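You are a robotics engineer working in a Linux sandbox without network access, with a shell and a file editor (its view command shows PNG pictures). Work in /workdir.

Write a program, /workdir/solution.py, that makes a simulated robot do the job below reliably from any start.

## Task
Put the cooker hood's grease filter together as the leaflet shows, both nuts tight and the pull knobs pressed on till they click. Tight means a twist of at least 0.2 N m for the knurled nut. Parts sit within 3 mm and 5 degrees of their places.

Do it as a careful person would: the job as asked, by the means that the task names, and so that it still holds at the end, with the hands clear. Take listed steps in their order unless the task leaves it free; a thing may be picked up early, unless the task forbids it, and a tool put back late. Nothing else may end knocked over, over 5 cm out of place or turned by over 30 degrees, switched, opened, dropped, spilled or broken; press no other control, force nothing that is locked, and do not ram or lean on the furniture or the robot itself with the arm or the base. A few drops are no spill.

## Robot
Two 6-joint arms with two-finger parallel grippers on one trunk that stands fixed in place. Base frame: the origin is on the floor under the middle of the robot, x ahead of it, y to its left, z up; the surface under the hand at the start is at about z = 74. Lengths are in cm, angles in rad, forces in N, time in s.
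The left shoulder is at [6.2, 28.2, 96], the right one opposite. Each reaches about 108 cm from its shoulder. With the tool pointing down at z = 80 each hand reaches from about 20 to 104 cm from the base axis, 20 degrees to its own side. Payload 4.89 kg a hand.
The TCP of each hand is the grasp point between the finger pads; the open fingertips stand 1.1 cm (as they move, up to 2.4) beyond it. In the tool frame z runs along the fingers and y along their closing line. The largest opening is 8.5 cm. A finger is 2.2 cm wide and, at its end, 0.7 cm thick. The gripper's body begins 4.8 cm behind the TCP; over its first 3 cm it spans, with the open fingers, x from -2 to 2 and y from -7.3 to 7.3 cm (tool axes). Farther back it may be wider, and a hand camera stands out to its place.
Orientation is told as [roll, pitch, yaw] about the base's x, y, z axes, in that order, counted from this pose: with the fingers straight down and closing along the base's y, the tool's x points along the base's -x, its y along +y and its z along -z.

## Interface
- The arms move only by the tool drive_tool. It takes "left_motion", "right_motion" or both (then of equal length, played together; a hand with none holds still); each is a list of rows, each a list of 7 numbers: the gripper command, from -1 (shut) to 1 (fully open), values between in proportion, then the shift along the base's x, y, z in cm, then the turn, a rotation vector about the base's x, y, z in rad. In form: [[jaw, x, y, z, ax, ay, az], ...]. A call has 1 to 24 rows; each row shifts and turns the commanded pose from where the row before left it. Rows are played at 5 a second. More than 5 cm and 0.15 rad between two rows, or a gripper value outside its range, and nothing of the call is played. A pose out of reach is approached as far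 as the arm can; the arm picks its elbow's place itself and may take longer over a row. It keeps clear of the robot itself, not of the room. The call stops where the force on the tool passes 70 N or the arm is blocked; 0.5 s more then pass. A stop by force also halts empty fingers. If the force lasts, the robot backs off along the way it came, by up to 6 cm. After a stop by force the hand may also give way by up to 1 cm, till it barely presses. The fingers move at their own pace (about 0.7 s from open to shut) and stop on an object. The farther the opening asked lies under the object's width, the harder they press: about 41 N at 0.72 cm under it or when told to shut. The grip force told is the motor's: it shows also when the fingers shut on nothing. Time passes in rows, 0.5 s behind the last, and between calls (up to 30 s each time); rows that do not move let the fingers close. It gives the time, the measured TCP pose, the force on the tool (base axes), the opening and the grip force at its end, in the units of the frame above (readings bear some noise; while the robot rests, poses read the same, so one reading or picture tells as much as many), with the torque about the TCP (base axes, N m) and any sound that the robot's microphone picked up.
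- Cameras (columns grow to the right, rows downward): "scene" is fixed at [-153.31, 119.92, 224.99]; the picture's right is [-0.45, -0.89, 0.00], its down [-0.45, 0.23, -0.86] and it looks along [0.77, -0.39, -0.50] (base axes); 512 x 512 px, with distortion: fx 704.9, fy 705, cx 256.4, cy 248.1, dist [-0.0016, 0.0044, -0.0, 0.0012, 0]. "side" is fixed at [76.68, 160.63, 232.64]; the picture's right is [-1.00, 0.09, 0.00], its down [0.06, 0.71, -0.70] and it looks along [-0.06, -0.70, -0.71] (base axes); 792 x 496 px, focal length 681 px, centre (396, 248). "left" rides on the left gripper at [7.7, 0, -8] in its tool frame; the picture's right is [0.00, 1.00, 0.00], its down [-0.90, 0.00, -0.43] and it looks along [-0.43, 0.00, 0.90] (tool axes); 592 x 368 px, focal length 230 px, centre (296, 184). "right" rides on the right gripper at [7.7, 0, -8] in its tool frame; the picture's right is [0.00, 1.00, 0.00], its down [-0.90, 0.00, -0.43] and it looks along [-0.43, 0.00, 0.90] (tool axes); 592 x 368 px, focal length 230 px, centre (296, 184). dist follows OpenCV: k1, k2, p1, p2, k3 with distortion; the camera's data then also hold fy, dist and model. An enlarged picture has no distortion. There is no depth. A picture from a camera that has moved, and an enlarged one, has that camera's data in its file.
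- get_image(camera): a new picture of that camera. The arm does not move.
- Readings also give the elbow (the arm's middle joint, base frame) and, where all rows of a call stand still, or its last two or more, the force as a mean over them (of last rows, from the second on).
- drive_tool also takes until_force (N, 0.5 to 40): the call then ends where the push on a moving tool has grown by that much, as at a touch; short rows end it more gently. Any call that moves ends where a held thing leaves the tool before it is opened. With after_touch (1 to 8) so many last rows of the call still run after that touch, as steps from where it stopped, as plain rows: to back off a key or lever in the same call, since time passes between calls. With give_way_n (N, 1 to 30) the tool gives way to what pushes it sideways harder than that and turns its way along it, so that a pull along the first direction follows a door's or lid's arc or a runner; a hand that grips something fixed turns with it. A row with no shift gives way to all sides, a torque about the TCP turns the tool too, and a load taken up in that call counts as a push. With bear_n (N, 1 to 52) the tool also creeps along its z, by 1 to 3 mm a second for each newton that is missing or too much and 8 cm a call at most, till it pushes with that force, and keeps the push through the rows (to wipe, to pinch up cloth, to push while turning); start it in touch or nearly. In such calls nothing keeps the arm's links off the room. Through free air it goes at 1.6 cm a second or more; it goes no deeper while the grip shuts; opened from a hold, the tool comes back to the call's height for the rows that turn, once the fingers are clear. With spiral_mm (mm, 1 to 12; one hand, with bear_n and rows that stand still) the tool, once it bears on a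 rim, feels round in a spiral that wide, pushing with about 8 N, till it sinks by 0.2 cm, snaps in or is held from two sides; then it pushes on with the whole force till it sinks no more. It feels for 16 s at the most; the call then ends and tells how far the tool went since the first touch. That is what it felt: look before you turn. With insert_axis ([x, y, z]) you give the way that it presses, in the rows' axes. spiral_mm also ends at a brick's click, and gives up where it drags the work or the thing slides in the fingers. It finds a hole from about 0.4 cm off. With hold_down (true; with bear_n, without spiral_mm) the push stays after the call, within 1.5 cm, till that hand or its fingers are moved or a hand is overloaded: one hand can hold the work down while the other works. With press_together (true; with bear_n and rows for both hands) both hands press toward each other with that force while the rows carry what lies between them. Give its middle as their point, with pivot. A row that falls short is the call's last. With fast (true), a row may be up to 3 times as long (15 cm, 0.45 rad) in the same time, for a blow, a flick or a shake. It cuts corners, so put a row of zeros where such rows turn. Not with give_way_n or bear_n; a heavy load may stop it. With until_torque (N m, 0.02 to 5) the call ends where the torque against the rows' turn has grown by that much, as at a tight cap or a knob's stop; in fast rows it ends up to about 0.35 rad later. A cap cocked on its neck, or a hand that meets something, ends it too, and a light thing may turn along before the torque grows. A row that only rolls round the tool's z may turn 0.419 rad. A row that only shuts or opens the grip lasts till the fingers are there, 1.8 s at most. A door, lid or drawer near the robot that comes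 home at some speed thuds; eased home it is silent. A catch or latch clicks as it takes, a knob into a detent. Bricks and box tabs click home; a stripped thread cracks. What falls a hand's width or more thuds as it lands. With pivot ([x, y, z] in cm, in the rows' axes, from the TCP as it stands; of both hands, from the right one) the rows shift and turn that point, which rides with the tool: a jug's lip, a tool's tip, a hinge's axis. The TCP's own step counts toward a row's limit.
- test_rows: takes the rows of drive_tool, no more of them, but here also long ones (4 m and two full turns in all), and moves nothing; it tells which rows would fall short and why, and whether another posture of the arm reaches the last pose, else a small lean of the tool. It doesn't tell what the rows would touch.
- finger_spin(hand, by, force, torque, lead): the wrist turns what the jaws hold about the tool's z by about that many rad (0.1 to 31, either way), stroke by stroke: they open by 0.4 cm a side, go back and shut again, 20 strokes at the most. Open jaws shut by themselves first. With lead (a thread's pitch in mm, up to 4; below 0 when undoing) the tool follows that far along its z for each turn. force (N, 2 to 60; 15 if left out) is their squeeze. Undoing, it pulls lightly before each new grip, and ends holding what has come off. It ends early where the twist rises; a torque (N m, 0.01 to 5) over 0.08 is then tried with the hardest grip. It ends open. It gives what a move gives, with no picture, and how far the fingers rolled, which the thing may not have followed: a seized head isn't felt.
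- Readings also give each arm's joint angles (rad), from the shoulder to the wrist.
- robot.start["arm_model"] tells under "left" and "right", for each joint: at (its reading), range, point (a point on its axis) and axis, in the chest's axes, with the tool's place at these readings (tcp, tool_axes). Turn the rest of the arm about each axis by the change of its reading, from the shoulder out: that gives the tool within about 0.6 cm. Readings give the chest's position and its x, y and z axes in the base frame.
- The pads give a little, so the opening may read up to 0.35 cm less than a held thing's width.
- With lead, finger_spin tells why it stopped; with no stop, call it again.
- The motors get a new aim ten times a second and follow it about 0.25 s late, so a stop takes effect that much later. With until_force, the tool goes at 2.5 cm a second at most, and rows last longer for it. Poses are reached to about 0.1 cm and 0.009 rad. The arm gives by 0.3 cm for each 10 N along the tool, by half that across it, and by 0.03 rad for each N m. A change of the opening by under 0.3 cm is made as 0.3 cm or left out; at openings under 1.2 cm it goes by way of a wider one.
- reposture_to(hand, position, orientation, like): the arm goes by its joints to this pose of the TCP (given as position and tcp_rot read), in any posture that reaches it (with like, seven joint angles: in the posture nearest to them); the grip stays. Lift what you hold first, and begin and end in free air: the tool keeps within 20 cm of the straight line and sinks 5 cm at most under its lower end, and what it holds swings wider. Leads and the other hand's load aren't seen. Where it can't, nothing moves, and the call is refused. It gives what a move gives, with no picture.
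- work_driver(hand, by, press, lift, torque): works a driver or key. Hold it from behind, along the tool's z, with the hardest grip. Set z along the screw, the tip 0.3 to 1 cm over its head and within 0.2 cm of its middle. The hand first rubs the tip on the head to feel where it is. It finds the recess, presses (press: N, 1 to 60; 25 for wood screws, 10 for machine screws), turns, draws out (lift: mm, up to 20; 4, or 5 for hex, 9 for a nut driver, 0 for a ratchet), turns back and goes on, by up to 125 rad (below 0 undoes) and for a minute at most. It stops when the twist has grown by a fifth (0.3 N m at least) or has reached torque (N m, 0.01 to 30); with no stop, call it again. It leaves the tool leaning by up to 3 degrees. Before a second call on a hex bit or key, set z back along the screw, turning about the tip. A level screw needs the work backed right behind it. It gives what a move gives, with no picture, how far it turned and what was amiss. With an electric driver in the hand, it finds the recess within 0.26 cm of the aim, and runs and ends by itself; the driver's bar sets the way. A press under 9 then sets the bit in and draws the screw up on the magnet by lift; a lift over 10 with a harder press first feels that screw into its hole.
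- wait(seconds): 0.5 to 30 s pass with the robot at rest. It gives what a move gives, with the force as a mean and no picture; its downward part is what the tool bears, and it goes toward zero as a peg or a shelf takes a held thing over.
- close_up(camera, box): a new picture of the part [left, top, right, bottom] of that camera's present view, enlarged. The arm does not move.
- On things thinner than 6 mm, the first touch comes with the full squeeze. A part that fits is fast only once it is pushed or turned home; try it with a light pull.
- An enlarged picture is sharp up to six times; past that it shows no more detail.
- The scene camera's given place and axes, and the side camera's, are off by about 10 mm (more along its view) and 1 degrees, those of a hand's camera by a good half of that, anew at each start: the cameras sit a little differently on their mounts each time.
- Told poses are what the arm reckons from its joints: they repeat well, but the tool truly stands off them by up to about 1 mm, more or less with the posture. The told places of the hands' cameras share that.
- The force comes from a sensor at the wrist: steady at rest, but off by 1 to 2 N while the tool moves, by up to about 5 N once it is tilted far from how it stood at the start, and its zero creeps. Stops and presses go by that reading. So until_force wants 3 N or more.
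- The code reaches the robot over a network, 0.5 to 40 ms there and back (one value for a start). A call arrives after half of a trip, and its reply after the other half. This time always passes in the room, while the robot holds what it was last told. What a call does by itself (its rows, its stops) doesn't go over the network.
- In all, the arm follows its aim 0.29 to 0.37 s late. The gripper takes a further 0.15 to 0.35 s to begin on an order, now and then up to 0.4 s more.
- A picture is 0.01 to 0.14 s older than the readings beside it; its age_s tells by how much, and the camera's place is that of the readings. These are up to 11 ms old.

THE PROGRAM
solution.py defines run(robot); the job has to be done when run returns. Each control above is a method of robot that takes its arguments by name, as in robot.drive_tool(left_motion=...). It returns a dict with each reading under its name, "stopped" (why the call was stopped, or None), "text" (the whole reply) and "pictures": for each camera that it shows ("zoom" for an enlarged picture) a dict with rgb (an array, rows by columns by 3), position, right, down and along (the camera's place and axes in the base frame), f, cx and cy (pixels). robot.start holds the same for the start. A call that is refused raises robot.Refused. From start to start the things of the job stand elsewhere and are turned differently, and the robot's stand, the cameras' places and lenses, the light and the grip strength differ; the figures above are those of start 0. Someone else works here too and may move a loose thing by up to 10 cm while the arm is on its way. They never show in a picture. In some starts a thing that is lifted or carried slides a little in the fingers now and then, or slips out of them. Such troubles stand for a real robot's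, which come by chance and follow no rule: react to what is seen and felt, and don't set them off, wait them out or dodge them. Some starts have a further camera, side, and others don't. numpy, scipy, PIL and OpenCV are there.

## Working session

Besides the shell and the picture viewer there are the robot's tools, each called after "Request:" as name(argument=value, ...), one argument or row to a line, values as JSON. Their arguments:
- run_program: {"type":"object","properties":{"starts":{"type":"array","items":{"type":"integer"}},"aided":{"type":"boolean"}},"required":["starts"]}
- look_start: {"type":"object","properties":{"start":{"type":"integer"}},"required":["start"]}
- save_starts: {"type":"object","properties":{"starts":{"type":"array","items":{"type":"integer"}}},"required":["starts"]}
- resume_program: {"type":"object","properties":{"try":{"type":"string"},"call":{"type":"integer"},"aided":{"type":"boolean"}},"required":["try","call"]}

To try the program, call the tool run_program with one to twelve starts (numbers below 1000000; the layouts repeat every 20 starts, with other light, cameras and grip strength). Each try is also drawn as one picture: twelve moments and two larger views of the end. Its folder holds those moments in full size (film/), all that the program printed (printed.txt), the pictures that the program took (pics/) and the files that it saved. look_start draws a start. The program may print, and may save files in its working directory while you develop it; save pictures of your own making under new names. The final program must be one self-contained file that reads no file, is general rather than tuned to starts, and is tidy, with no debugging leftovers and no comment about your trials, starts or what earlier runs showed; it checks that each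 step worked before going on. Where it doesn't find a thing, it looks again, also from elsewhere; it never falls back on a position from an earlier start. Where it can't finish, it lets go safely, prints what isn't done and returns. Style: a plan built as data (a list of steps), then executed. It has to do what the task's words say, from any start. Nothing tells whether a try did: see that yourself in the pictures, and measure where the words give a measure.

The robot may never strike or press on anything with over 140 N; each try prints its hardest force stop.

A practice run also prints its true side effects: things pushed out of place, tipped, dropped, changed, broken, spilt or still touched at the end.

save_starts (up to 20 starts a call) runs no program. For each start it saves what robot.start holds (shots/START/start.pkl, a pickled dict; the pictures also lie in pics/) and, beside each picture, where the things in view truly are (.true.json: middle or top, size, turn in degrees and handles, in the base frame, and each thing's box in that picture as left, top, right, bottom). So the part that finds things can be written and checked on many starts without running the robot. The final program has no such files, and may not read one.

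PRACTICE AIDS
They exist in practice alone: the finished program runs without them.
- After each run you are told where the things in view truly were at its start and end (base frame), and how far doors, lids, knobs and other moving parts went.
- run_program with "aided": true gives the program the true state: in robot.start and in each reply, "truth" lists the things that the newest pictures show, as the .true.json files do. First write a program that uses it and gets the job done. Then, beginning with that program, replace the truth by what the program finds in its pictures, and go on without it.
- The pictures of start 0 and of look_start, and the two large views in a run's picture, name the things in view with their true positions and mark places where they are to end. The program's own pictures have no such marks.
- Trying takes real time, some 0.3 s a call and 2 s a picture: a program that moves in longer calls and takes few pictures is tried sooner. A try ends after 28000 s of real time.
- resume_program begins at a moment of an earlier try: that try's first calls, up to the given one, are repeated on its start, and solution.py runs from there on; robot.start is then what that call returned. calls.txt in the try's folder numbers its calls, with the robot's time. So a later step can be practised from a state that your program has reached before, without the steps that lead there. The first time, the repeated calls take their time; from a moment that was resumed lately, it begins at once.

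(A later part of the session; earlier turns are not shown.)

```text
start 14: the program ran to its end; ended at 52 s after 54 calls; force stops 0; side effects: none; picture: runs/007_start14/film.png
truly, at the start (base frame, cm): filter frame middle [61.4, -4.5, 76.4], turned -88.0 degrees; grease trough middle [73.9, -0.4, 74.7], turned 4.0 degrees; grease trough middle [52.3, 22.2, 74.7], turned -95.0 degrees; grease trough middle [55.6, 40.3, 74.7], turned 91.0 degrees; grease trough middle [79.6, -4.1, 74.7], turned -180.0 degrees; grease trough middle [72.5, 15.9, 74.7], turned -83.0 degrees; grease trough middle [68.7, 23.4, 74.7], turned -94.0 degrees; baffle middle [52.3, -46.4, 74.7], turned 82.0 degrees; baffle middle [53.2, -32.6, 74.7], turned -77.0 degrees; baffle middle [53.0, -39.1, 74.7], turned -91.0 degrees; baffle middle [78.6, -24.1, 74.7], turned 82.0 degrees; baffle middle [74.8, -45.8, 74.7], turned -155.0 degrees; clamp bar middle [45.7, -7.5, 75.0], turned 85.0 degrees; knurled nut middle [74.7, -14.1, 74.7], turned -47.0 degrees; pull knob middle [50.9, 33.0, 75.4], turned -85.0 degrees; knurled nut middle [56.9, -25.4, 74.7], turned -168.0 degrees
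truly, at the end (base frame, cm): filter frame middle [61.4, -4.5, 76.4], turned -88.0 degrees; grease trough middle [73.9, -0.4, 74.7], turned 4.0 degrees; grease trough middle [52.3, 22.2, 74.7], turned -95.0 degrees; grease trough middle [55.6, 40.3, 74.7], turned 91.0 degrees; grease trough middle [79.6, -4.1, 74.7], turned -180.0 degrees; grease trough middle [72.5, 15.9, 74.7], turned -83.0 degrees; grease trough middle [68.7, 23.4, 74.7], turned -94.0 degrees; baffle middle [52.3, -46.4, 74.7], turned 82.0 degrees; baffle middle [53.2, -32.6, 74.7], turned -77.0 degrees; baffle middle [53.0, -39.1, 74.7], turned -91.0 degrees; baffle middle [78.6, -24.1, 74.7], turned 82.0 degrees; baffle middle [74.8, -45.8, 74.7], turned -155.0 degrees; clamp bar middle [45.7, -7.5, 75.0], turned 85.0 degrees; knurled nut middle [74.7, -14.1, 74.7], turned -47.0 degrees; pull knob middle [50.9, 33.0, 75.4], turned -85.0 degrees; knurled nut middle [56.9, -25.4, 74.7], turned -168.0 degrees
move [60.22 -4.5  91.54] [0, 0.044499999999999984, 0] -> None [60.18, -4.56, 91.56] [0.001, 0.045, -0.002] 8.51 [0.2, 0.2, 0.1]
move [59.9   0.91 90.88] [0, -0.10550000000000004, -1.3] -> None [59.98, 0.95, 90.79] [0.0, -0.108, -1.295] 8.51 [0.3, -0.6, 0.1]
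move [56.11 -4.5  87.98] [0, -0.3055, 0] -> None [56.08, -4.57, 88.06] [-0.002, -0.302, 0.0] 8.51 [0.3, -0.6, 0.2]
move [59.68 -7.17 91.54] [0, 0.044499999999999984, 1.0] -> None [59.68, -7.08, 91.57] [-0.004, 0.042, 1.002] 8.51 [0.0, 0.0, 0.0]
move [52.3, 22.2, 86] [0, 0, np.float64(-0.08726646259971638)] -> None [52.33, 22.15, 85.92] [0.003, 0.0, -0.087] 5.13 [0.1, -0.8, 0.0]
move [50.9, 33.0, 86] [0, 0, 0] -> None [50.82, 33.05, 86.05] [-0.004, -0.003, -0.009] 5.13 [0.4, -0.5, 0.3]
move [48, 42, 106] [0, 0, 0] -> None [48.01, 42.0, 106.05] [0.002, 0.003, 0.007] 8.51 [0.2, -0.3, -0.4]
move [60.22 -4.5  91.54] [0, 0.044499999999999984, 0] -> None [60.18, -4.48, 91.53] [0.0, 0.044, -0.002] 8.51 [0.2, 0.1, 0.0]
move [59.9  -9.91 90.88] [0, -0.10550000000000004, 1.3] -> None [59.87, -9.9, 90.9] [0.01, -0.103, 1.3] 8.51 [-1.1, 0.7, 0.7]
move [56.11 -4.5  87.98] [0, -0.3055, 0] -> None [56.05, -4.5, 87.97] [-0.005, -0.31, 0.004] 8.51 [0.2, 0.8, 2.1]
move [59.68 -1.83 91.54] [0, 0.044499999999999984, -1.0] -> None [59.65, -1.84, 91.55] [-0.003, 0.044, -1.003] 8.51 [0.1, 0.3, 0.2]
move [52.3, -46.4, 86] [0, 0, np.float64(-0.13962634015954656)] -> None [52.41, -46.42, 86.07] [0.003, 0.005, -0.138] 5.13 [0.3, 0.3, 0.3]
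move [56.9, -25.4, 86] [0, 0, 0] -> None [56.87, -25.36, 85.97] [-0.004, -0.004, -0.002] 5.13 [0.2, 0.1, 0.6]
move [45.7, -7.5, 86] [0, 0, np.float64(1.4835298641951802)] -> None [45.65, -7.51, 85.94] [0.004, 0.002, 1.483] 5.13 [-0.6, 0.0, -0.3]
move [48, -42, 106] [0, 0, 0] -> None [47.95, -42.1, 106.0] [-0.002, 0.004, 0.007] 8.51 [0.0, 0.7, -0.6]

start 15: the program ran to its end; ended at 58 s after 54 calls; force stops 0; side effects: none; picture: runs/007_start15/film.png
truly, at the start (base frame, cm): filter frame middle [76.5, -9.4, 76.4], turned 91.0 degrees; grease trough middle [56.2, 33.7, 74.7], turned -139.0 degrees; grease trough middle [82.8, 21.0, 74.7], turned -155.0 degrees; grease trough middle [85.8, 43.4, 74.7], turned -83.0 degrees; grease trough middle [78.4, 9.5, 74.7], turned -100.0 degrees; grease trough middle [71.4, 43.2, 74.7], turned -138.0 degrees; grease trough middle [62.0, 15.2, 74.7], turned 97.0 degrees; baffle middle [64.9, -29.4, 74.7], turned -106.0 degrees; baffle middle [60.2, -36.3, 74.7], turned -91.0 degrees; baffle middle [55.5, -50.7, 74.7], turned 6.0 degrees; baffle middle [77.7, -37.4, 74.7], turned -4.0 degrees; baffle middle [93.4, -44.0, 74.7], turned 168.0 degrees; clamp bar middle [56.5, -4.9, 75.0], turned -100.0 degrees; knurled nut middle [83.0, -28.5, 74.7], turned -20.0 degrees; pull knob middle [90.6, 30.3, 75.4], turned 17.0 degrees; knurled nut middle [72.9, -55.8, 74.7], turned 140.0 degrees
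truly, at the end (base frame, cm): filter frame middle [76.5, -9.4, 76.4], turned 91.0 degrees; grease trough middle [56.2, 33.7, 74.7], turned -139.0 degrees; grease trough middle [82.8, 21.0, 74.7], turned -155.0 degrees; grease trough middle [85.8, 43.4, 74.7], turned -83.0 degrees; grease trough middle [78.4, 9.5, 74.7], turned -100.0 degrees; grease trough middle [71.4, 43.2, 74.7], turned -138.0 degrees; grease trough middle [62.0, 15.2, 74.7], turned 97.0 degrees; baffle middle [64.9, -29.4, 74.7], turned -106.0 degrees; baffle middle [60.2, -36.3, 74.7], turned -91.0 degrees; baffle middle [55.5, -50.7, 74.7], turned 6.0 degrees; baffle middle [77.7, -37.4, 74.7], turned -4.0 degrees; baffle middle [93.4, -44.0, 74.7], turned 168.0 degrees; clamp bar middle [56.5, -4.9, 75.0], turned -100.0 degrees; knurled nut middle [83.0, -28.5, 74.7], turned -20.0 degrees; pull knob middle [90.6, 30.3, 75.4], turned 17.0 degrees; knurled nut middle [72.9, -55.8, 74.7], turned 140.0 degrees
move [75.32 -9.4  91.54] [0, 0.044499999999999984, 0] -> None [75.29, -9.5, 91.62] [0.002, 0.046, -0.002] 8.53 [-0.6, 0.0, -0.3]
move [75.   -3.99 90.88] [0, -0.10550000000000004, -1.3] -> None [75.09, -3.92, 90.86] [0.0, -0.101, -1.295] 8.53 [-0.2, -0.2, -0.1]
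move [71.21 -9.4  87.98] [0, -0.3055, 0] -> None [71.17, -9.46, 87.99] [-0.001, -0.309, -0.002] 8.53 [0.8, 1.1, 0.1]
move [ 74.78 -12.07  91.54] [0, 0.044499999999999984, 1.0] -> None [74.79, -12.08, 91.45] [0.0, 0.047, 1.004] 8.53 [-0.4, 0.2, 0.1]
move [56.2, 33.7, 86] [0, 0, np.float64(-0.8552113334772214)] -> None [56.13, 33.65, 86.07] [0.001, 0.0, -0.857] 5.12 [0.5, -0.1, 0.0]
move [90.6, 30.3, 86] [0, 0, 0] -> None [90.57, 30.33, 85.91] [-0.001, 0.0, -0.002] 5.12 [-0.1, 0.3, -0.2]
move [48, 42, 106] [0, 0, 0] -> None [48.08, 41.99, 106.07] [-0.001, -0.002, -0.002] 8.53 [-0.1, 0.0, -0.2]
move [75.32 -9.4  91.54] [0, 0.044499999999999984, 0] -> None [75.22, -9.38, 91.47] [0.005, 0.047, 0.0] 8.53 [0.5, 0.4, -0.4]
move [ 75.   -14.81  90.88] [0, -0.10550000000000004, 1.3] -> None [75.04, -14.79, 90.89] [0.0, -0.108, 1.297] 8.53 [1.2, 1.5, -0.6]
move [71.21 -9.4  87.98] [0, -0.3055, 0] -> None [71.25, -9.42, 88.09] [-0.003, -0.305, 0.002] 8.53 [0.1, 0.7, 0.9]
move [74.78 -6.73 91.54] [0, 0.044499999999999984, -1.0] -> None [74.73, -6.67, 91.49] [0.0, 0.046, -1.003] 8.53 [0.7, 0.1, -0.4]
move [55.5, -50.7, 86] [0, 0, np.float64(-1.4660765716752366)] -> None [55.48, -50.73, 86.01] [0.002, 0.0, -1.463] 5.12 [1.6, 0.4, -0.4]
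move [72.9, -55.8, 86] [0, 0, 0] -> None [72.92, -55.83, 86.01] [0.002, 0.002, 0.002] 5.12 [0.3, 0.7, -0.1]
move [56.5, -4.9, 86] [0, 0, np.float64(1.3962634015954638)] -> None [56.5, -4.81, 85.98] [-0.005, -0.004, 1.396] 5.12 [1.0, 0.3, -0.4]
move [48, -42, 106] [0, 0, 0] -> None [48.08, -42.01, 106.04] [0.004, 0.0, -0.002] 8.53 [0.8, 0.9, -0.4]

start 17: the program ran to its end; ended at 53 s after 54 calls; force stops 0; side effects: none; picture: runs/007_start17/film.png
truly, at the start (base frame, cm): filter frame middle [84.5, -6.7, 76.4], turned -82.0 degrees; grease trough middle [66.3, 12.4, 74.7], turned -91.0 degrees; grease trough middle [67.0, 22.7, 74.7], turned -93.0 degrees; grease trough middle [59.3, 36.0, 74.7], turned -2.0 degrees; grease trough middle [70.4, 33.8, 74.7], turned -174.0 degrees; grease trough middle [91.8, 37.5, 74.7], turned -100.0 degrees; grease trough middle [85.6, 20.2, 74.7], turned 141.0 degrees; baffle middle [65.8, -28.0, 74.7], turned -88.0 degrees; baffle middle [68.4, -10.8, 74.7], turned -2.0 degrees; baffle middle [71.5, -53.7, 74.7], turned 122.0 degrees; baffle middle [85.2, -26.2, 74.7], turned -83.0 degrees; baffle middle [72.4, -37.0, 74.7], turned -79.0 degrees; clamp bar middle [60.1, -7.7, 75.0], turned -103.0 degrees; knurled nut middle [85.6, -37.7, 74.7], turned 68.0 degrees; pull knob middle [64.8, 37.6, 75.4], turned -138.0 degrees; knurled nut middle [106.7, -31.5, 74.7], turned 150.0 degrees
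truly, at the end (base frame, cm): filter frame middle [84.5, -6.7, 76.4], turned -82.0 degrees; grease trough middle [66.3, 12.4, 74.7], turned -91.0 degrees; grease trough middle [67.0, 22.7, 74.7], turned -93.0 degrees; grease trough middle [59.3, 36.0, 74.7], turned -2.0 degrees; grease trough middle [70.4, 33.8, 74.7], turned -174.0 degrees; grease trough middle [91.8, 37.5, 74.7], turned -100.0 degrees; grease trough middle [85.6, 20.2, 74.7], turned 141.0 degrees; baffle middle [65.8, -28.0, 74.7], turned -88.0 degrees; baffle middle [68.4, -10.8, 74.7], turned -2.0 degrees; baffle middle [71.5, -53.7, 74.7], turned 122.0 degrees; baffle middle [85.2, -26.2, 74.7], turned -83.0 degrees; baffle middle [72.4, -37.0, 74.7], turned -79.0 degrees; clamp bar middle [60.1, -7.7, 75.0], turned -103.0 degrees; knurled nut middle [85.6, -37.7, 74.7], turned 68.0 degrees; pull knob middle [64.8, 37.6, 75.4], turned -138.0 degrees; knurled nut middle [106.7, -31.5, 74.7], turned 150.0 degrees
move [83.32 -6.7  91.54] [0, 0.044499999999999984, 0] -> None [81.89, -4.85, 92.07] [0.002, 0.039, 0.003] 8.51 [0.1, 0.0, 0.3]
move [83.   -1.29 90.88] [0, -0.10550000000000004, -1.3] -> None [83.05, -1.16, 90.87] [-0.002, -0.103, -1.306] 8.51 [-0.1, 0.1, 0.3]
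move [79.21 -6.7  87.98] [0, -0.3055, 0] -> None [79.19, -6.68, 88.0] [0.0, -0.309, 0.002] 8.51 [-0.3, -0.1, -0.1]
move [82.78 -9.37 91.54] [0, 0.044499999999999984, 1.0] -> None [81.99, -8.76, 90.75] [-0.031, -0.018, 0.819] 8.51 [0.1, -0.1, -0.1]
move [59.3, 36.0, 86] [0, 0, np.float64(1.53588974175501)] -> None [59.19, 35.92, 86.01] [0.0, -0.004, 1.53] 5.13 [0.7, -0.8, 0.3]
move [64.8, 37.6, 86] [0, 0, 0] -> None [64.81, 37.61, 85.97] [-0.002, 0.002, 0.0] 5.13 [-0.3, -0.5, 0.7]
move [48, 42, 106] [0, 0, 0] -> None [47.97, 41.98, 106.06] [-0.002, 0.002, 0.002] 8.51 [0.9, -0.3, 0.3]
move [83.32 -6.7  91.54] [0, 0.044499999999999984, 0] -> None [83.26, -6.73, 91.49] [-0.004, 0.043, -0.002] 8.51 [0.2, 0.0, 0.5]
move [ 83.   -12.11  90.88] [0, -0.10550000000000004, 1.3] -> None [83.05, -12.17, 90.93] [0.009, -0.103, 1.298] 8.51 [0.3, 0.5, 0.4]
move [79.21 -6.7  87.98] [0, -0.3055, 0] -> None [79.22, -6.65, 87.93] [-0.009, -0.309, 0.01] 8.51 [0.3, -0.3, 0.2]
move [82.78 -4.03 91.54] [0, 0.044499999999999984, -1.0] -> None [82.78, -4.05, 91.55] [0.0, 0.045, -1.002] 8.51 [-0.1, -0.1, 0.2]
move [65.8, -28.0, 86] [0, 0, np.float64(0.03490658503988664)] -> None [65.86, -27.92, 86.0] [0.002, 0.002, 0.026] 5.13 [0.1, 0.6, 0.2]
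move [85.6, -37.7, 86] [0, 0, 0] -> None [85.63, -37.74, 86.03] [0.0, 0.002, 0.007] 5.13 [0.2, 0.5, 0.8]
move [60.1, -7.7, 86] [0, 0, np.float64(1.3439035240356336)] -> None [60.04, -7.68, 85.99] [-0.002, 0.0, 1.34] 5.13 [0.2, -0.3, 0.2]
move [48, -42, 106] [0, 0, 0] -> None [48.07, -42.01, 106.01] [0.0, -0.002, 0.002] 8.51 [0.1, 0.6, 0.3]

start 18: the program ran to its end; ended at 52 s after 54 calls; force stops 0; side effects: none; picture: runs/007_start18/film.png
truly, at the start (base frame, cm): filter frame middle [59.1, 5.4, 76.4], turned -88.0 degrees; grease trough middle [41.1, 22.1, 74.7], turned -45.0 degrees; grease trough middle [46.0, 32.5, 74.7], turned -90.0 degrees; grease trough middle [43.3, 50.9, 74.7], turned -59.0 degrees; grease trough middle [69.8, 24.5, 74.7], turned -92.0 degrees; grease trough middle [63.4, 34.4, 74.7], turned 118.0 degrees; grease trough middle [56.2, 49.3, 74.7], turned 6.0 degrees; baffle middle [48.8, -42.3, 74.7], turned -71.0 degrees; baffle middle [78.2, -39.8, 74.7], turned 114.0 degrees; baffle middle [49.3, -22.2, 74.7], turned -30.0 degrees; baffle middle [67.5, -15.5, 74.7], turned -107.0 degrees; baffle middle [64.5, -22.5, 74.7], turned -90.0 degrees; clamp bar middle [36.8, -2.2, 75.0], turned -84.0 degrees; knurled nut middle [59.9, -32.7, 74.7], turned -51.0 degrees; pull knob middle [46.5, 42.4, 75.4], turned 100.0 degrees; knurled nut middle [64.7, -27.3, 74.7], turned -10.0 degrees
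truly, at the end (base frame, cm): filter frame middle [59.1, 5.4, 76.4], turned -88.0 degrees; grease trough middle [41.1, 22.1, 74.7], turned -45.0 degrees; grease trough middle [46.0, 32.5, 74.7], turned -90.0 degrees; grease trough middle [43.3, 50.9, 74.7], turned -59.0 degrees; grease trough middle [69.8, 24.5, 74.7], turned -92.0 degrees; grease trough middle [63.4, 34.4, 74.7], turned 118.0 degrees; grease trough middle [56.2, 49.3, 74.7], turned 6.0 degrees; baffle middle [48.8, -42.3, 74.7], turned -71.0 degrees; baffle middle [78.2, -39.8, 74.7], turned 114.0 degrees; baffle middle [49.3, -22.2, 74.7], turned -30.0 degrees; baffle middle [67.5, -15.5, 74.7], turned -107.0 degrees; baffle middle [64.5, -22.5, 74.7], turned -90.0 degrees; clamp bar middle [36.8, -2.2, 75.0], turned -84.0 degrees; knurled nut middle [59.9, -32.7, 74.7], turned -51.0 degrees; pull knob middle [46.5, 42.4, 75.4], turned 100.0 degrees; knurled nut middle [64.7, -27.3, 74.7], turned -10.0 degrees
move [57.92  5.4  91.54] [0, 0.044499999999999984, 0] -> None [57.85, 5.35, 91.62] [0.002, 0.042, 0.0] 8.51 [-0.3, 0.9, 0.5]
move [57.6  10.81 90.88] [0, -0.10550000000000004, -1.3] -> None [57.68, 10.84, 90.88] [-0.003, -0.105, -1.302] 8.51 [0.2, -0.6, 0.9]
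move [53.81  5.4  87.98] [0, -0.3055, 0] -> None [53.83, 5.43, 88.03] [-0.002, -0.305, 0.0] 8.51 [-0.3, 0.1, 1.1]
move [57.38  2.73 91.54] [0, 0.044499999999999984, 1.0] -> None [57.36, 2.74, 91.57] [0.002, 0.045, 1.002] 8.51 [-0.1, 0.0, 0.5]
move [41.1, 22.1, 86] [0, 0, np.float64(0.7853981633974483)] -> None [41.07, 22.12, 85.9] [0.002, -0.002, 0.785] 5.13 [1.3, 0.0, 0.4]
move [46.5, 42.4, 86] [0, 0, 0] -> None [46.48, 42.41, 86.02] [0.0, -0.002, 0.002] 5.13 [-0.2, -0.2, 0.1]
move [48, 42, 106] [0, 0, 0] -> None [47.95, 41.95, 106.04] [-0.002, 0.005, 0.002] 8.51 [0.2, 0.5, 0.6]
move [57.92  5.4  91.54] [0, 0.044499999999999984, 0] -> None [57.84, 5.42, 91.54] [0.003, 0.049, 0.002] 8.51 [-0.1, 0.4, 0.3]
move [ 5.760e+01 -1.000e-02  9.088e+01] [0, -0.10550000000000004, 1.3] -> None [57.68, 0.01, 90.84] [-0.002, -0.108, 1.295] 8.51 [0.7, 1.1, -0.1]
move [53.81  5.4  87.98] [0, -0.3055, 0] -> None [53.79, 5.42, 87.95] [0.004, -0.302, -0.003] 8.51 [1.1, 0.5, 0.2]
move [57.38  8.07 91.54] [0, 0.044499999999999984, -1.0] -> None [57.37, 8.09, 91.56] [0.0, 0.042, -1.0] 8.51 [0.5, 0.6, 0.1]
move [48.8, -42.3, 86] [0, 0, np.float64(0.33161255787892263)] -> None [48.79, -42.44, 85.97] [-0.002, 0.0, 0.333] 5.13 [0.6, 0.8, 0.7]
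move [59.9, -32.7, 86] [0, 0, 0] -> None [59.89, -32.69, 86.0] [0.002, -0.002, 0.0] 5.13 [0.1, 0.4, 0.2]
move [36.8, -2.2, 86] [0, 0, np.float64(-1.4660765716752369)] -> None [36.84, -2.22, 86.0] [0.005, 0.003, -1.466] 5.13 [0.2, 0.4, 0.5]
move [48, -42, 106] [0, 0, 0] -> None [47.99, -41.96, 106.09] [-0.005, 0.004, 0.0] 8.51 [0.0, 1.0, 0.3]
```

```bash
cd /workdir; ls; cat explib.py; cat measure.py; cat solution.py
```

```text
dump.py
explib.py
m1.py
m2.py
m3.py
m4.py
measure.py
mont.py
pics
runs
shots
solution.py
start0
tmp
import numpy as np, cv2, pickle
from scipy.spatial.transform import Rotation as Rot
LOG=[]
class X:
    def __init__(s,robot): s.r=robot; s.st=robot.start; s.jaw={"left":1,"right":1}
    def move(s, hand, p, rpy, jaw=None, settle=1, **kw):
        if jaw is not None: s.jaw[hand]=jaw
        st=s.st
        p0=np.array(st[hand+"_position"]); R0=Rot.from_euler("xyz",st[hand+"_tcp_rot"])
        R1=Rot.from_euler("xyz",rpy); rv=(R1*R0.inv()).as_rotvec(); d=np.array(p)-p0
        n=int(max(np.linalg.norm(d)/4,np.linalg.norm(rv)/0.14))+1
        rows=[[s.jaw[hand],*(d/n),*(rv/n)]]*n+[[s.jaw[hand],0,0,0,0,0,0]]*settle
        for i in range(0,len(rows),24):
            s.st=s.r.drive_tool(**{hand+"_motion":[list(map(float,r)) for r in rows[i:i+24]]},**kw)
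        st=s.st
        print("move",p,rpy,"->",st["stopped"], st[hand+"_position"], st[hand+"_tcp_rot"],st[hand+"_finger_gap"],st[hand+"_ft_force"])
        return st
    def pic(s,hand,tag=""):
        r=s.r.get_image(camera=hand); c=r["pictures"][hand]; s.c=c
        LOG.append(dict(c,hand=hand,tag=tag,zoom=1,tcp=s.st[hand+"_position"],rot=s.st[hand+"_tcp_rot"],gap=s.st[hand+"_finger_gap"]))
        return c
    def zoom(s,hand,P,k,tag=""):
        c=s.c; d=np.array(P)-c["position"]; z=d@c["along"]
        u,v=c["cx"]+c["f"]*(d@c["right"])/z, c["cy"]+c["f"]*(d@c["down"])/z
        return s.box(hand,u,v,k,tag)
    def box(s,hand,u,v,k,tag=""):
        w,h=296/k,184/k
        u=min(max(u,w),592-w); v=min(max(v,h),368-h)
        z=s.r.close_up(camera=hand, box=[int(u-w),int(v-h),int(u+w),int(v+h)])["pictures"]["zoom"]
        LOG.append(dict(z,hand=hand,tag=tag,zoom=k,tcp=s.st[hand+"_position"],rot=s.st[hand+"_tcp_rot"],gap=s.st[hand+"_finger_gap"]))
        return z
    def aim(s,hand,P,dist,yaw,lean,jaw=None):
        """camera axis through P from dist, lean = angle of the view from vertical"""
        R=Rot.from_euler("xyz",[0,0.4445-lean,yaw]); T=R.as_matrix()@np.diag([-1.,1,-1])
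        cam=np.array(P)-dist*(T@np.array([-0.43,0,0.903]))
        return s.move(hand,np.round(cam-T@np.array([7.7,0,-8]),2),[0,0.4445-lean,yaw],jaw)
    def save(s): pickle.dump(LOG,open("log.pkl","wb"))
import numpy as np, cv2, pickle
from scipy.spatial import ConvexHull
from scipy.spatial.transform import Rotation as Rot
from scipy.optimize import least_squares
from scipy.ndimage import map_coordinates
def prism(sec,axis,a,b):
    """sec: 2d points; extruded along axis"""
    out=[]
    for t in (a,b):
        for p in sec:
            q=list(p); q.insert(axis,t); out.append(q)
    n=len(sec)
    E=[(i,(i+1)%n) for i in range(n)]+[(n+i,n+(i+1)%n) for i in range(n)]+[(i,n+i) for i in range(n)]
    return np.array(out,float),E
def box(x0,x1,y0,y1,z0,z1): return prism([(x0,y0),(x1,y0),(x1,y1),(x0,y1)],2,z0,z1)
def lathe(c,prof,n=16):
    a=np.arange(n)*2*np.pi/n
    V=np.array([[c[0]+r*np.cos(t),c[1]+r*np.sin(t),z] for r,z in prof for t in a])
    E=[(k*n+i,k*n+(i+1)%n) for k in range(len(prof)) for i in range(n)]
    return V,E
def planes(V):
    return np.unique(np.round(ConvexHull(V).equations,6),axis=0)
def hidden(P,eye,sol,eps=0.01):
    h=np.zeros(len(P),bool); D=eye-P
    for q in sol:
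        a=P@q[:,:3].T+q[:,3]+eps; b=D@q[:,:3].T
        with np.errstate(divide='ignore',invalid='ignore'): t=-a/b
        lo=np.where(b<0,t,0).max(1).clip(0); hi=np.where(b>0,t,1).min(1).clip(None,1)
        h|=lo<hi
    return h
def samples(S,layout=None,step=0.25):
    V=np.vstack([s[0] for s in S]); off=np.cumsum([0]+[len(s[0]) for s in S])
    if layout is None:
        I,J,T=[],[],[]
        for s,o in zip(S,off):
            for i,j in s[1]:
                l=np.linalg.norm(V[o+i]-V[o+j]); n=max(1,int(l/step))
                for k in range(n): I.append(o+i);J.append(o+j);T.append((k+.5)/n)
        layout=np.array(I),np.array(J),np.array(T)[:,None]
    I,J,T=layout; d=V[J]-V[I]
    return V[I]+T*d, d/np.linalg.norm(d,axis=1)[:,None], layout
def cam(c,k):
    R=np.array([c['right'],c['down'],c['along']]).T
    return c['position']+R@k[:3], R@Rot.from_rotvec(k[3:6]).as_matrix(), c['f']*(1+k[6])
def proj(c,k,P):
    p,R,f=cam(c,k); q=(P-p)@R
    return q[:,:2]/q[:,2:]*f+[c['cx']+PP[0],c['cy']+PP[1]]
PP=[-0.5,-0.5]
def search(c,uv,n,rad):
    if 'f32' not in c: c['f32']=cv2.GaussianBlur(np.sqrt(c['rgb'].astype(np.float32)+4)*16,(0,0),0.7)
    s=np.arange(-rad-1,rad+1.01,0.5); t=np.c_[-n[:,1],n[:,0]]
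    prof=0
    for w in (-1,0,1):
        m=(uv[:,None]+w*t[:,None]+s[None,:,None]*n[:,None]).astype(np.float32)
        prof=prof+cv2.remap(c['f32'],m[...,0],m[...,1],cv2.INTER_LINEAR)/3
    g=np.linalg.norm(prof[:,2:]-prof[:,:-2],axis=2); s=s[1:-1]
    pk=(g[:,1:-1]>=g[:,:-2])&(g[:,1:-1]>g[:,2:])&(g[:,1:-1]>5)
    sc=np.where(pk,np.sqrt(g[:,1:-1])*np.exp(-0.5*(s[1:-1]/(0.5*rad))**2),0); i=sc.argmax(1)+1; r=np.arange(len(g))
    a,b,d=g[r,i-1],g[r,i],g[r,i+1]
    return s[i]+0.25*(a-d)/np.minimum(a-2*b+d,-1e-6), sc.max(1)>0
def fingermask(c,uv):
    u=(uv[:,0]-c['cx'])/c['f']*229.9; v=(uv[:,1]-c['cy'])/c['f']*229.9+184
    return (v>228)&(np.abs(u)>78)&(np.abs(u)<125+(v-228)*1.6)|(v>355)
def place(P,pose):
    return Rot.from_rotvec([0,0,pose[3]]).apply(P)+pose[:3]
def fit(pics,model,dims,free,pose,k,rads,freek=range(7),freepose=range(4),perview=True,zmin=0.05,verbose=True,step=0.25):
    dims=dict(dims); pose=np.array(pose,float); k=np.array(k,float); freek=list(freek); freepose=list(freepose)
    keys=sorted({tuple(np.round(c['tcp'],0))+tuple(np.round(c['rot'],1)) for c in pics}); vid=[keys.index(tuple(np.round(c['tcp'],0))+tuple(np.round(c['rot'],1))) for c in pics]
    dv=np.zeros((len(keys),3))
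    for rad in rads:
        S=model(dims); P,T,lay=samples(S,step=step); sol=[planes(place(s[0],pose)) for s in S]
        W=place(P,pose); W2=place(P+0.01*T,pose); obs=[]
        for c,v in zip(pics,vid):
            uv=proj(c,k,W+dv[v]); t=proj(c,k,W2+dv[v])-uv; ln=np.linalg.norm(t,axis=1); t/=ln[:,None]; n=np.c_[-t[:,1],t[:,0]]
            ok=(P[:,2]>zmin)&(uv>6).all(1)&(uv<[586,362]).all(1)&~fingermask(c,uv)&(ln>0.003*c['f']/np.linalg.norm(W-c['position'],axis=1))
            idx=np.flatnonzero(ok); idx=idx[~hidden(W[idx],cam(c,k)[0],sol)]
            if not len(idx): obs.append(None); continue
            scale=c['f']/np.linalg.norm(W[idx]-c['position'],axis=1).mean()
            o,good=search(c,uv[idx],n[idx],max(1.5,round(rad*scale*2)/2))
            idx=idx[good]; obs.append((idx,uv[idx]+o[good,None]*n[idx],n[idx],scale))
        def unpack(x):
            d=dict(dims); d.update(zip(free,x)); p=pose.copy(); p[freepose]=x[len(free):len(free)+len(freepose)]
            kk=k.copy(); a=len(free)+len(freepose); kk[freek]=x[a:a+len(freek)]
            return d,p,kk,(x[a+len(freek):].reshape(-1,3) if perview else dv)
        def res(x):
            d,p,kk,w=unpack(x); W=place(samples(model(d),lay)[0],p); r=[]
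            for c,v,o in zip(pics,vid,obs):
                if o: r.append(((proj(c,kk,W[o[0]]+w[v])-o[1])*o[2]).sum(1)/o[3])
            return np.concatenate(r+[w.ravel()*1.0,(x[:len(free)]-x0[:len(free)])*0.3])
        x0=np.r_[[dims[f] for f in free],pose[freepose],k[freek],dv.ravel() if perview else []]
        x=x0.copy()
        for it in range(3):
            r=res(x); J=np.array([(res(x+1e-5*e)-r)/1e-5 for e in np.eye(len(x))]).T
            for j in range(4):
                dx=np.zeros(len(x)) if j==0 else dx
                w=1/(1+((r+J@dx)/(rad/4))**2); w[-(dv.size+len(free)):]=1
                dx=-np.linalg.solve((J*w[:,None]).T@J+1e-9*np.eye(len(x)),(J*w[:,None]).T@r)
            x=x+dx
            if it==1: break
        dims,pose,k,dv=unpack(x); r=res(x)
        if verbose: print('rad',rad,'n',len(r),'med',np.round(np.median(abs(r)),4),np.round(pose,3),np.round(k,4),flush=True)
    return dims,pose,k,[dv[v] for v in vid]
def overlay(c,k,S,pose,dv=0,sc=2):
    P,T,_=samples(S,step=0.06); W=place(P,pose)+dv; sol=[planes(place(s[0],pose)+dv) for s in S]
    W=W[~hidden(W,cam(c,k)[0],sol)]; uv=(proj(c,k,W)+0.5)*sc
    im=cv2.resize(c['rgb'][:,:,::-1],None,fx=sc,fy=sc,interpolation=cv2.INTER_CUBIC)
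    for u,v in uv.astype(int):
        if 0<=u<im.shape[1] and 0<=v<im.shape[0]: im[v,u]=(0,255,0)
    return im
def frame(d):
    g=lambda n:d[n]; S=[]
    for s in (-1,1):
        S.append(box(*sorted((s*g('vi'),s*g('W'))),-g('L'),g('L'),0,g('t')))
        S.append(box(-g('vi'),g('vi'),*sorted((s*g('ui'),s*g('L'))),0,g('t')))
        S.append(prism([(s*g('vw'),0),(s*g('W'),0),(s*g('W'),g('hw')),(s*g('vw2'),g('hw')),(s*g('vw'),g('hw2'))],1,-g('L'),g('L')))
        S.append(box(-g('bv'),g('bv'),*sorted((s*g('ui'),s*g('L'))),0,g('hb')))
        S.append(lathe((0,s*g('us')),[(0.3,g('hb')),(g('rs'),g('hs'))]))
        for i in range(-3,4):
            u=i*g('p')
            S.append(prism([(u-g('n'),0),(u+g('n'),0),(u+g('n'),g('hn2')),(u+g('n2'),g('hn')),(u-g('n2'),g('hn')),(u-g('n'),g('hn2'))],0,s*g('vn'),s*g('vb')))
            if abs(i)<3: S.append(prism([(u-g('b'),0),(u+g('b'),0),(u+g('b'),g('hk2')),(u+g('b2'),g('hk')),(u-g('b2'),g('hk')),(u-g('b'),g('hk2'))],0,s*g('vb'),s*g('vb2')))
            else: S.append(box(*sorted((s*g('vb'),s*g('vb2'))),u-g('be'),u+g('be'),0,g('he')))
    return S
D0=dict(L=14.6,W=8.5,t=0.4,vi=5.5,ui=12.6,vw=8.15,vw2=8.35,hw=2.0,hw2=1.8,bv=1.2,hb=2.1,us=13.6,rs=0.21,hs=4.9,p=4.0,n=0.5,n2=0.27,hn=1.4,hn2=1.15,vn=5.7,vb=7.1,vb2=8.1,b=1.1,b2=0.87,hk=1.9,hk2=1.7,be=1.1,he=1.4)
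import numpy as np, cv2, pickle
from scipy.spatial.transform import Rotation as Rot
LOG=[]
class X:
    def __init__(s,robot): s.r=robot; s.st=robot.start; s.jaw={"left":1,"right":1}
    def move(s, hand, p, rpy, jaw=None, settle=1, **kw):
        if jaw is not None: s.jaw[hand]=jaw
        st=s.st
        p0=np.array(st[hand+"_position"]); R0=Rot.from_euler("xyz",st[hand+"_tcp_rot"])
        R1=Rot.from_euler("xyz",rpy); rv=(R1*R0.inv()).as_rotvec(); d=np.array(p)-p0
        n=int(max(np.linalg.norm(d)/4,np.linalg.norm(rv)/0.14))+1
        rows=[[s.jaw[hand],*(d/n),*(rv/n)]]*n+[[s.jaw[hand],0,0,0,0,0,0]]*settle
        for i in range(0,len(rows),24):
            s.st=s.r.drive_tool(**{hand+"_motion":[list(map(float,r)) for r in rows[i:i+24]]},**kw)
        st=s.st
        print("move",p,rpy,"->",st["stopped"], st[hand+"_position"], st[hand+"_tcp_rot"],st[hand+"_finger_gap"],st[hand+"_ft_force"])
        return st
    def pic(s,hand,tag=""):
        r=s.r.get_image(camera=hand); c=r["pictures"][hand]; s.c=c
        LOG.append(dict(c,hand=hand,tag=tag,zoom=1,tcp=s.st[hand+"_position"],rot=s.st[hand+"_tcp_rot"],gap=s.st[hand+"_finger_gap"]))
        return c
    def zoom(s,hand,P,k,tag=""):
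        c=s.c; d=np.array(P)-c["position"]; z=d@c["along"]
        u,v=c["cx"]+c["f"]*(d@c["right"])/z, c["cy"]+c["f"]*(d@c["down"])/z
        return s.box(hand,u,v,k,tag)
    def box(s,hand,u,v,k,tag=""):
        w,h=296/k,184/k
        u=min(max(u,w),592-w); v=min(max(v,h),368-h)
        z=s.r.close_up(camera=hand, box=[int(u-w),int(v-h),int(u+w),int(v+h)])["pictures"]["zoom"]
        LOG.append(dict(z,hand=hand,tag=tag,zoom=k,tcp=s.st[hand+"_position"],rot=s.st[hand+"_tcp_rot"],gap=s.st[hand+"_finger_gap"]))
        return z
    def aim(s,hand,P,dist,yaw,lean,jaw=None):
        """camera axis through P from dist, lean = angle of the view from vertical"""
        R=Rot.from_euler("xyz",[0,0.4445-lean,yaw]); T=R.as_matrix()@np.diag([-1.,1,-1])
        cam=np.array(P)-dist*(T@np.array([-0.43,0,0.903]))
        return s.move(hand,np.round(cam-T@np.array([7.7,0,-8]),2),[0,0.4445-lean,yaw],jaw)
    def save(s): pickle.dump(LOG,open("log.pkl","wb"))
def both(x,pl,pr,rl,rr):
    st=x.st; rows={}; n=0; D={}
    for h,p,r in(("left",pl,rl),("right",pr,rr)):
        rv=(Rot.from_euler("xyz",r)*Rot.from_euler("xyz",st[h+"_tcp_rot"]).inv()).as_rotvec(); d=np.array(p)-st[h+"_position"]
        D[h]=np.r_[d,rv]; n=max(n,int(max(np.linalg.norm(d)/4,np.linalg.norm(rv)/0.14))+1)
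    x.st=x.r.drive_tool(**{h+"_motion":[[1.0]+list(map(float,D[h]/n))]*n+[[1,0,0,0,0,0,0]] for h in D})
def run(robot):
    x=X(robot); tr=robot.start["truth"]
    things=tr["things"] if isinstance(tr,dict) else tr
    for px,pitch in((48,0),(66,0),(82,0),(84,-0.45)):
        both(x,[px,30,106],[px,-30,106],[0,pitch,0],[0,pitch,0])
        x.pic("left","survey"); x.pic("right","survey")
    both(x,[48,42,106],[48,-42,106],[0,0,0],[0,0,0])
    F=np.array([t for t in things if t["name"]=="filter frame"][0]["centre"]); F[2]=75
    for h,s in(("left",1),("right",-1)):
        for yaw,lean,dist in [(0,0.4,27),(-1.3*s,0.55,27),(0,0.75,25),(1.0*s,0.4,27)]:
            x.aim(h,F+[2,0,0] if yaw==0 else F,dist,yaw,lean); x.pic(h,"frame"); x.box(h,296,150,1.5,"frame")
        for n in (("grease trough","pull knob") if s>0 else ("baffle","knurled nut","clamp bar")):
            T=sorted([t for t in things if t["name"]==n],key=lambda t:t["centre"][0])
            if not T: continue
            t=T[0]; yaw=np.radians(t["yaw"]+(0 if n=="clamp bar" else 90)); yaw=(yaw+np.pi/2)%np.pi-np.pi/2
            if "k" in n: yaw=0
            x.move(h,[t["centre"][0],t["centre"][1],86],[0,0,yaw],0.2); x.pic(h,n); x.zoom(h,t["centre"],5 if "k" in n else 1.5,n)
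        x.move(h,[48,42*s,106],[0,0,0],1)
    for c in LOG: c["rgb"]=cv2.imencode(".png",c["rgb"])[1]
    x.save(); pickle.dump(things,open("things.pkl","wb"))
```

View /workdir/start0/pics/000_side.png

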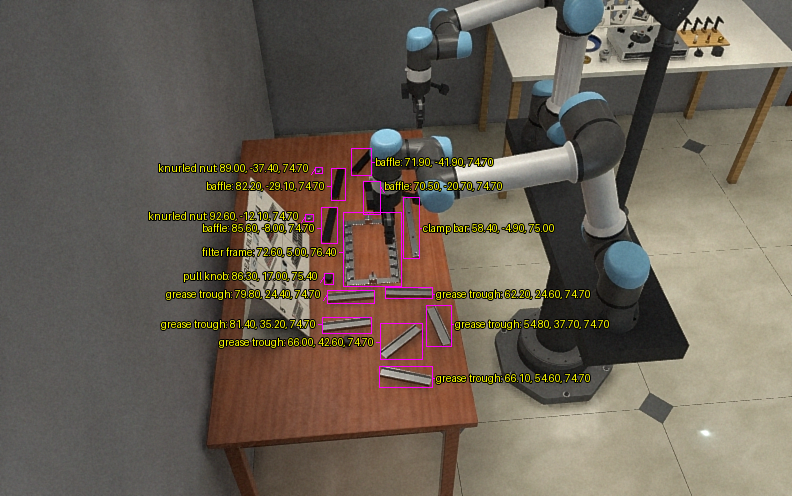

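```bash
cd /workdir; cat > sheet.py <<'EOF'
import pickle,sys,cv2,numpy as np
def load(p):
    L=pickle.load(open(p,'rb'))
    for c in L:
        if c['rgb'].ndim<3: c['rgb']=cv2.imdecode(c['rgb'],1)
    return L
def sheet(ims,cols,out,sc=1):
    ims=[cv2.resize(i,None,fx=sc,fy=sc,interpolation=cv2.INTER_AREA) if sc!=1 else i for i in ims]
    h=max(i.shape[0] for i in ims); w=max(i.shape[1] for i in ims)
    S=np.zeros((h*((len(ims)+cols-1)//cols),w*cols,3),np.uint8)
    for k,i in enumerate(ims):
        if i.ndim==2: i=cv2.cvtColor(i,cv2.COLOR_GRAY2RGB)
        S[k//cols*h:k//cols*h+i.shape[0],k%cols*w:k%cols*w+i.shape[1]]=i
    cv2.imwrite(out,S[:,:,::-1])
EOF
python3 -c "
from sheet import *
L=load('runs/007_start14/log.pkl'); print([(c['tag'],c['hand'],c['zoom']) for c in L])
sheet([c['rgb'] for c in L[:8]],2,'tmp/a.png')
sheet([c['rgb'] for c in L[8:] if c['tag']!='frame'],3,'tmp/b.png')
"
```

```text
[('survey', 'left', 1), ('survey', 'right', 1), ('survey', 'left', 1), ('survey', 'right', 1), ('survey', 'left', 1), ('survey', 'right', 1), ('survey', 'left', 1), ('survey', 'right', 1), ('frame', 'left', 1), ('frame', 'left', 1.5), ('frame', 'left', 1), ('frame', 'left', 1.5), ('frame', 'left', 1), ('frame', 'left', 1.5), ('frame', 'left', 1), ('frame', 'left', 1.5), ('grease trough', 'left', 1), ('grease trough', 'left', 1.5), ('pull knob', 'left', 1), ('pull knob', 'left', 5), ('frame', 'right', 1), ('frame', 'right', 1.5), ('frame', 'right', 1), ('frame', 'right', 1.5), ('frame', 'right', 1), ('frame', 'right', 1.5), ('frame', 'right', 1), ('frame', 'right', 1.5), ('baffle', 'right', 1), ('baffle', 'right', 1.5), ('knurled nut', 'right', 1), ('knurled nut', 'right', 5), ('clamp bar', 'right', 1), ('clamp bar', 'right', 1.5)]
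```

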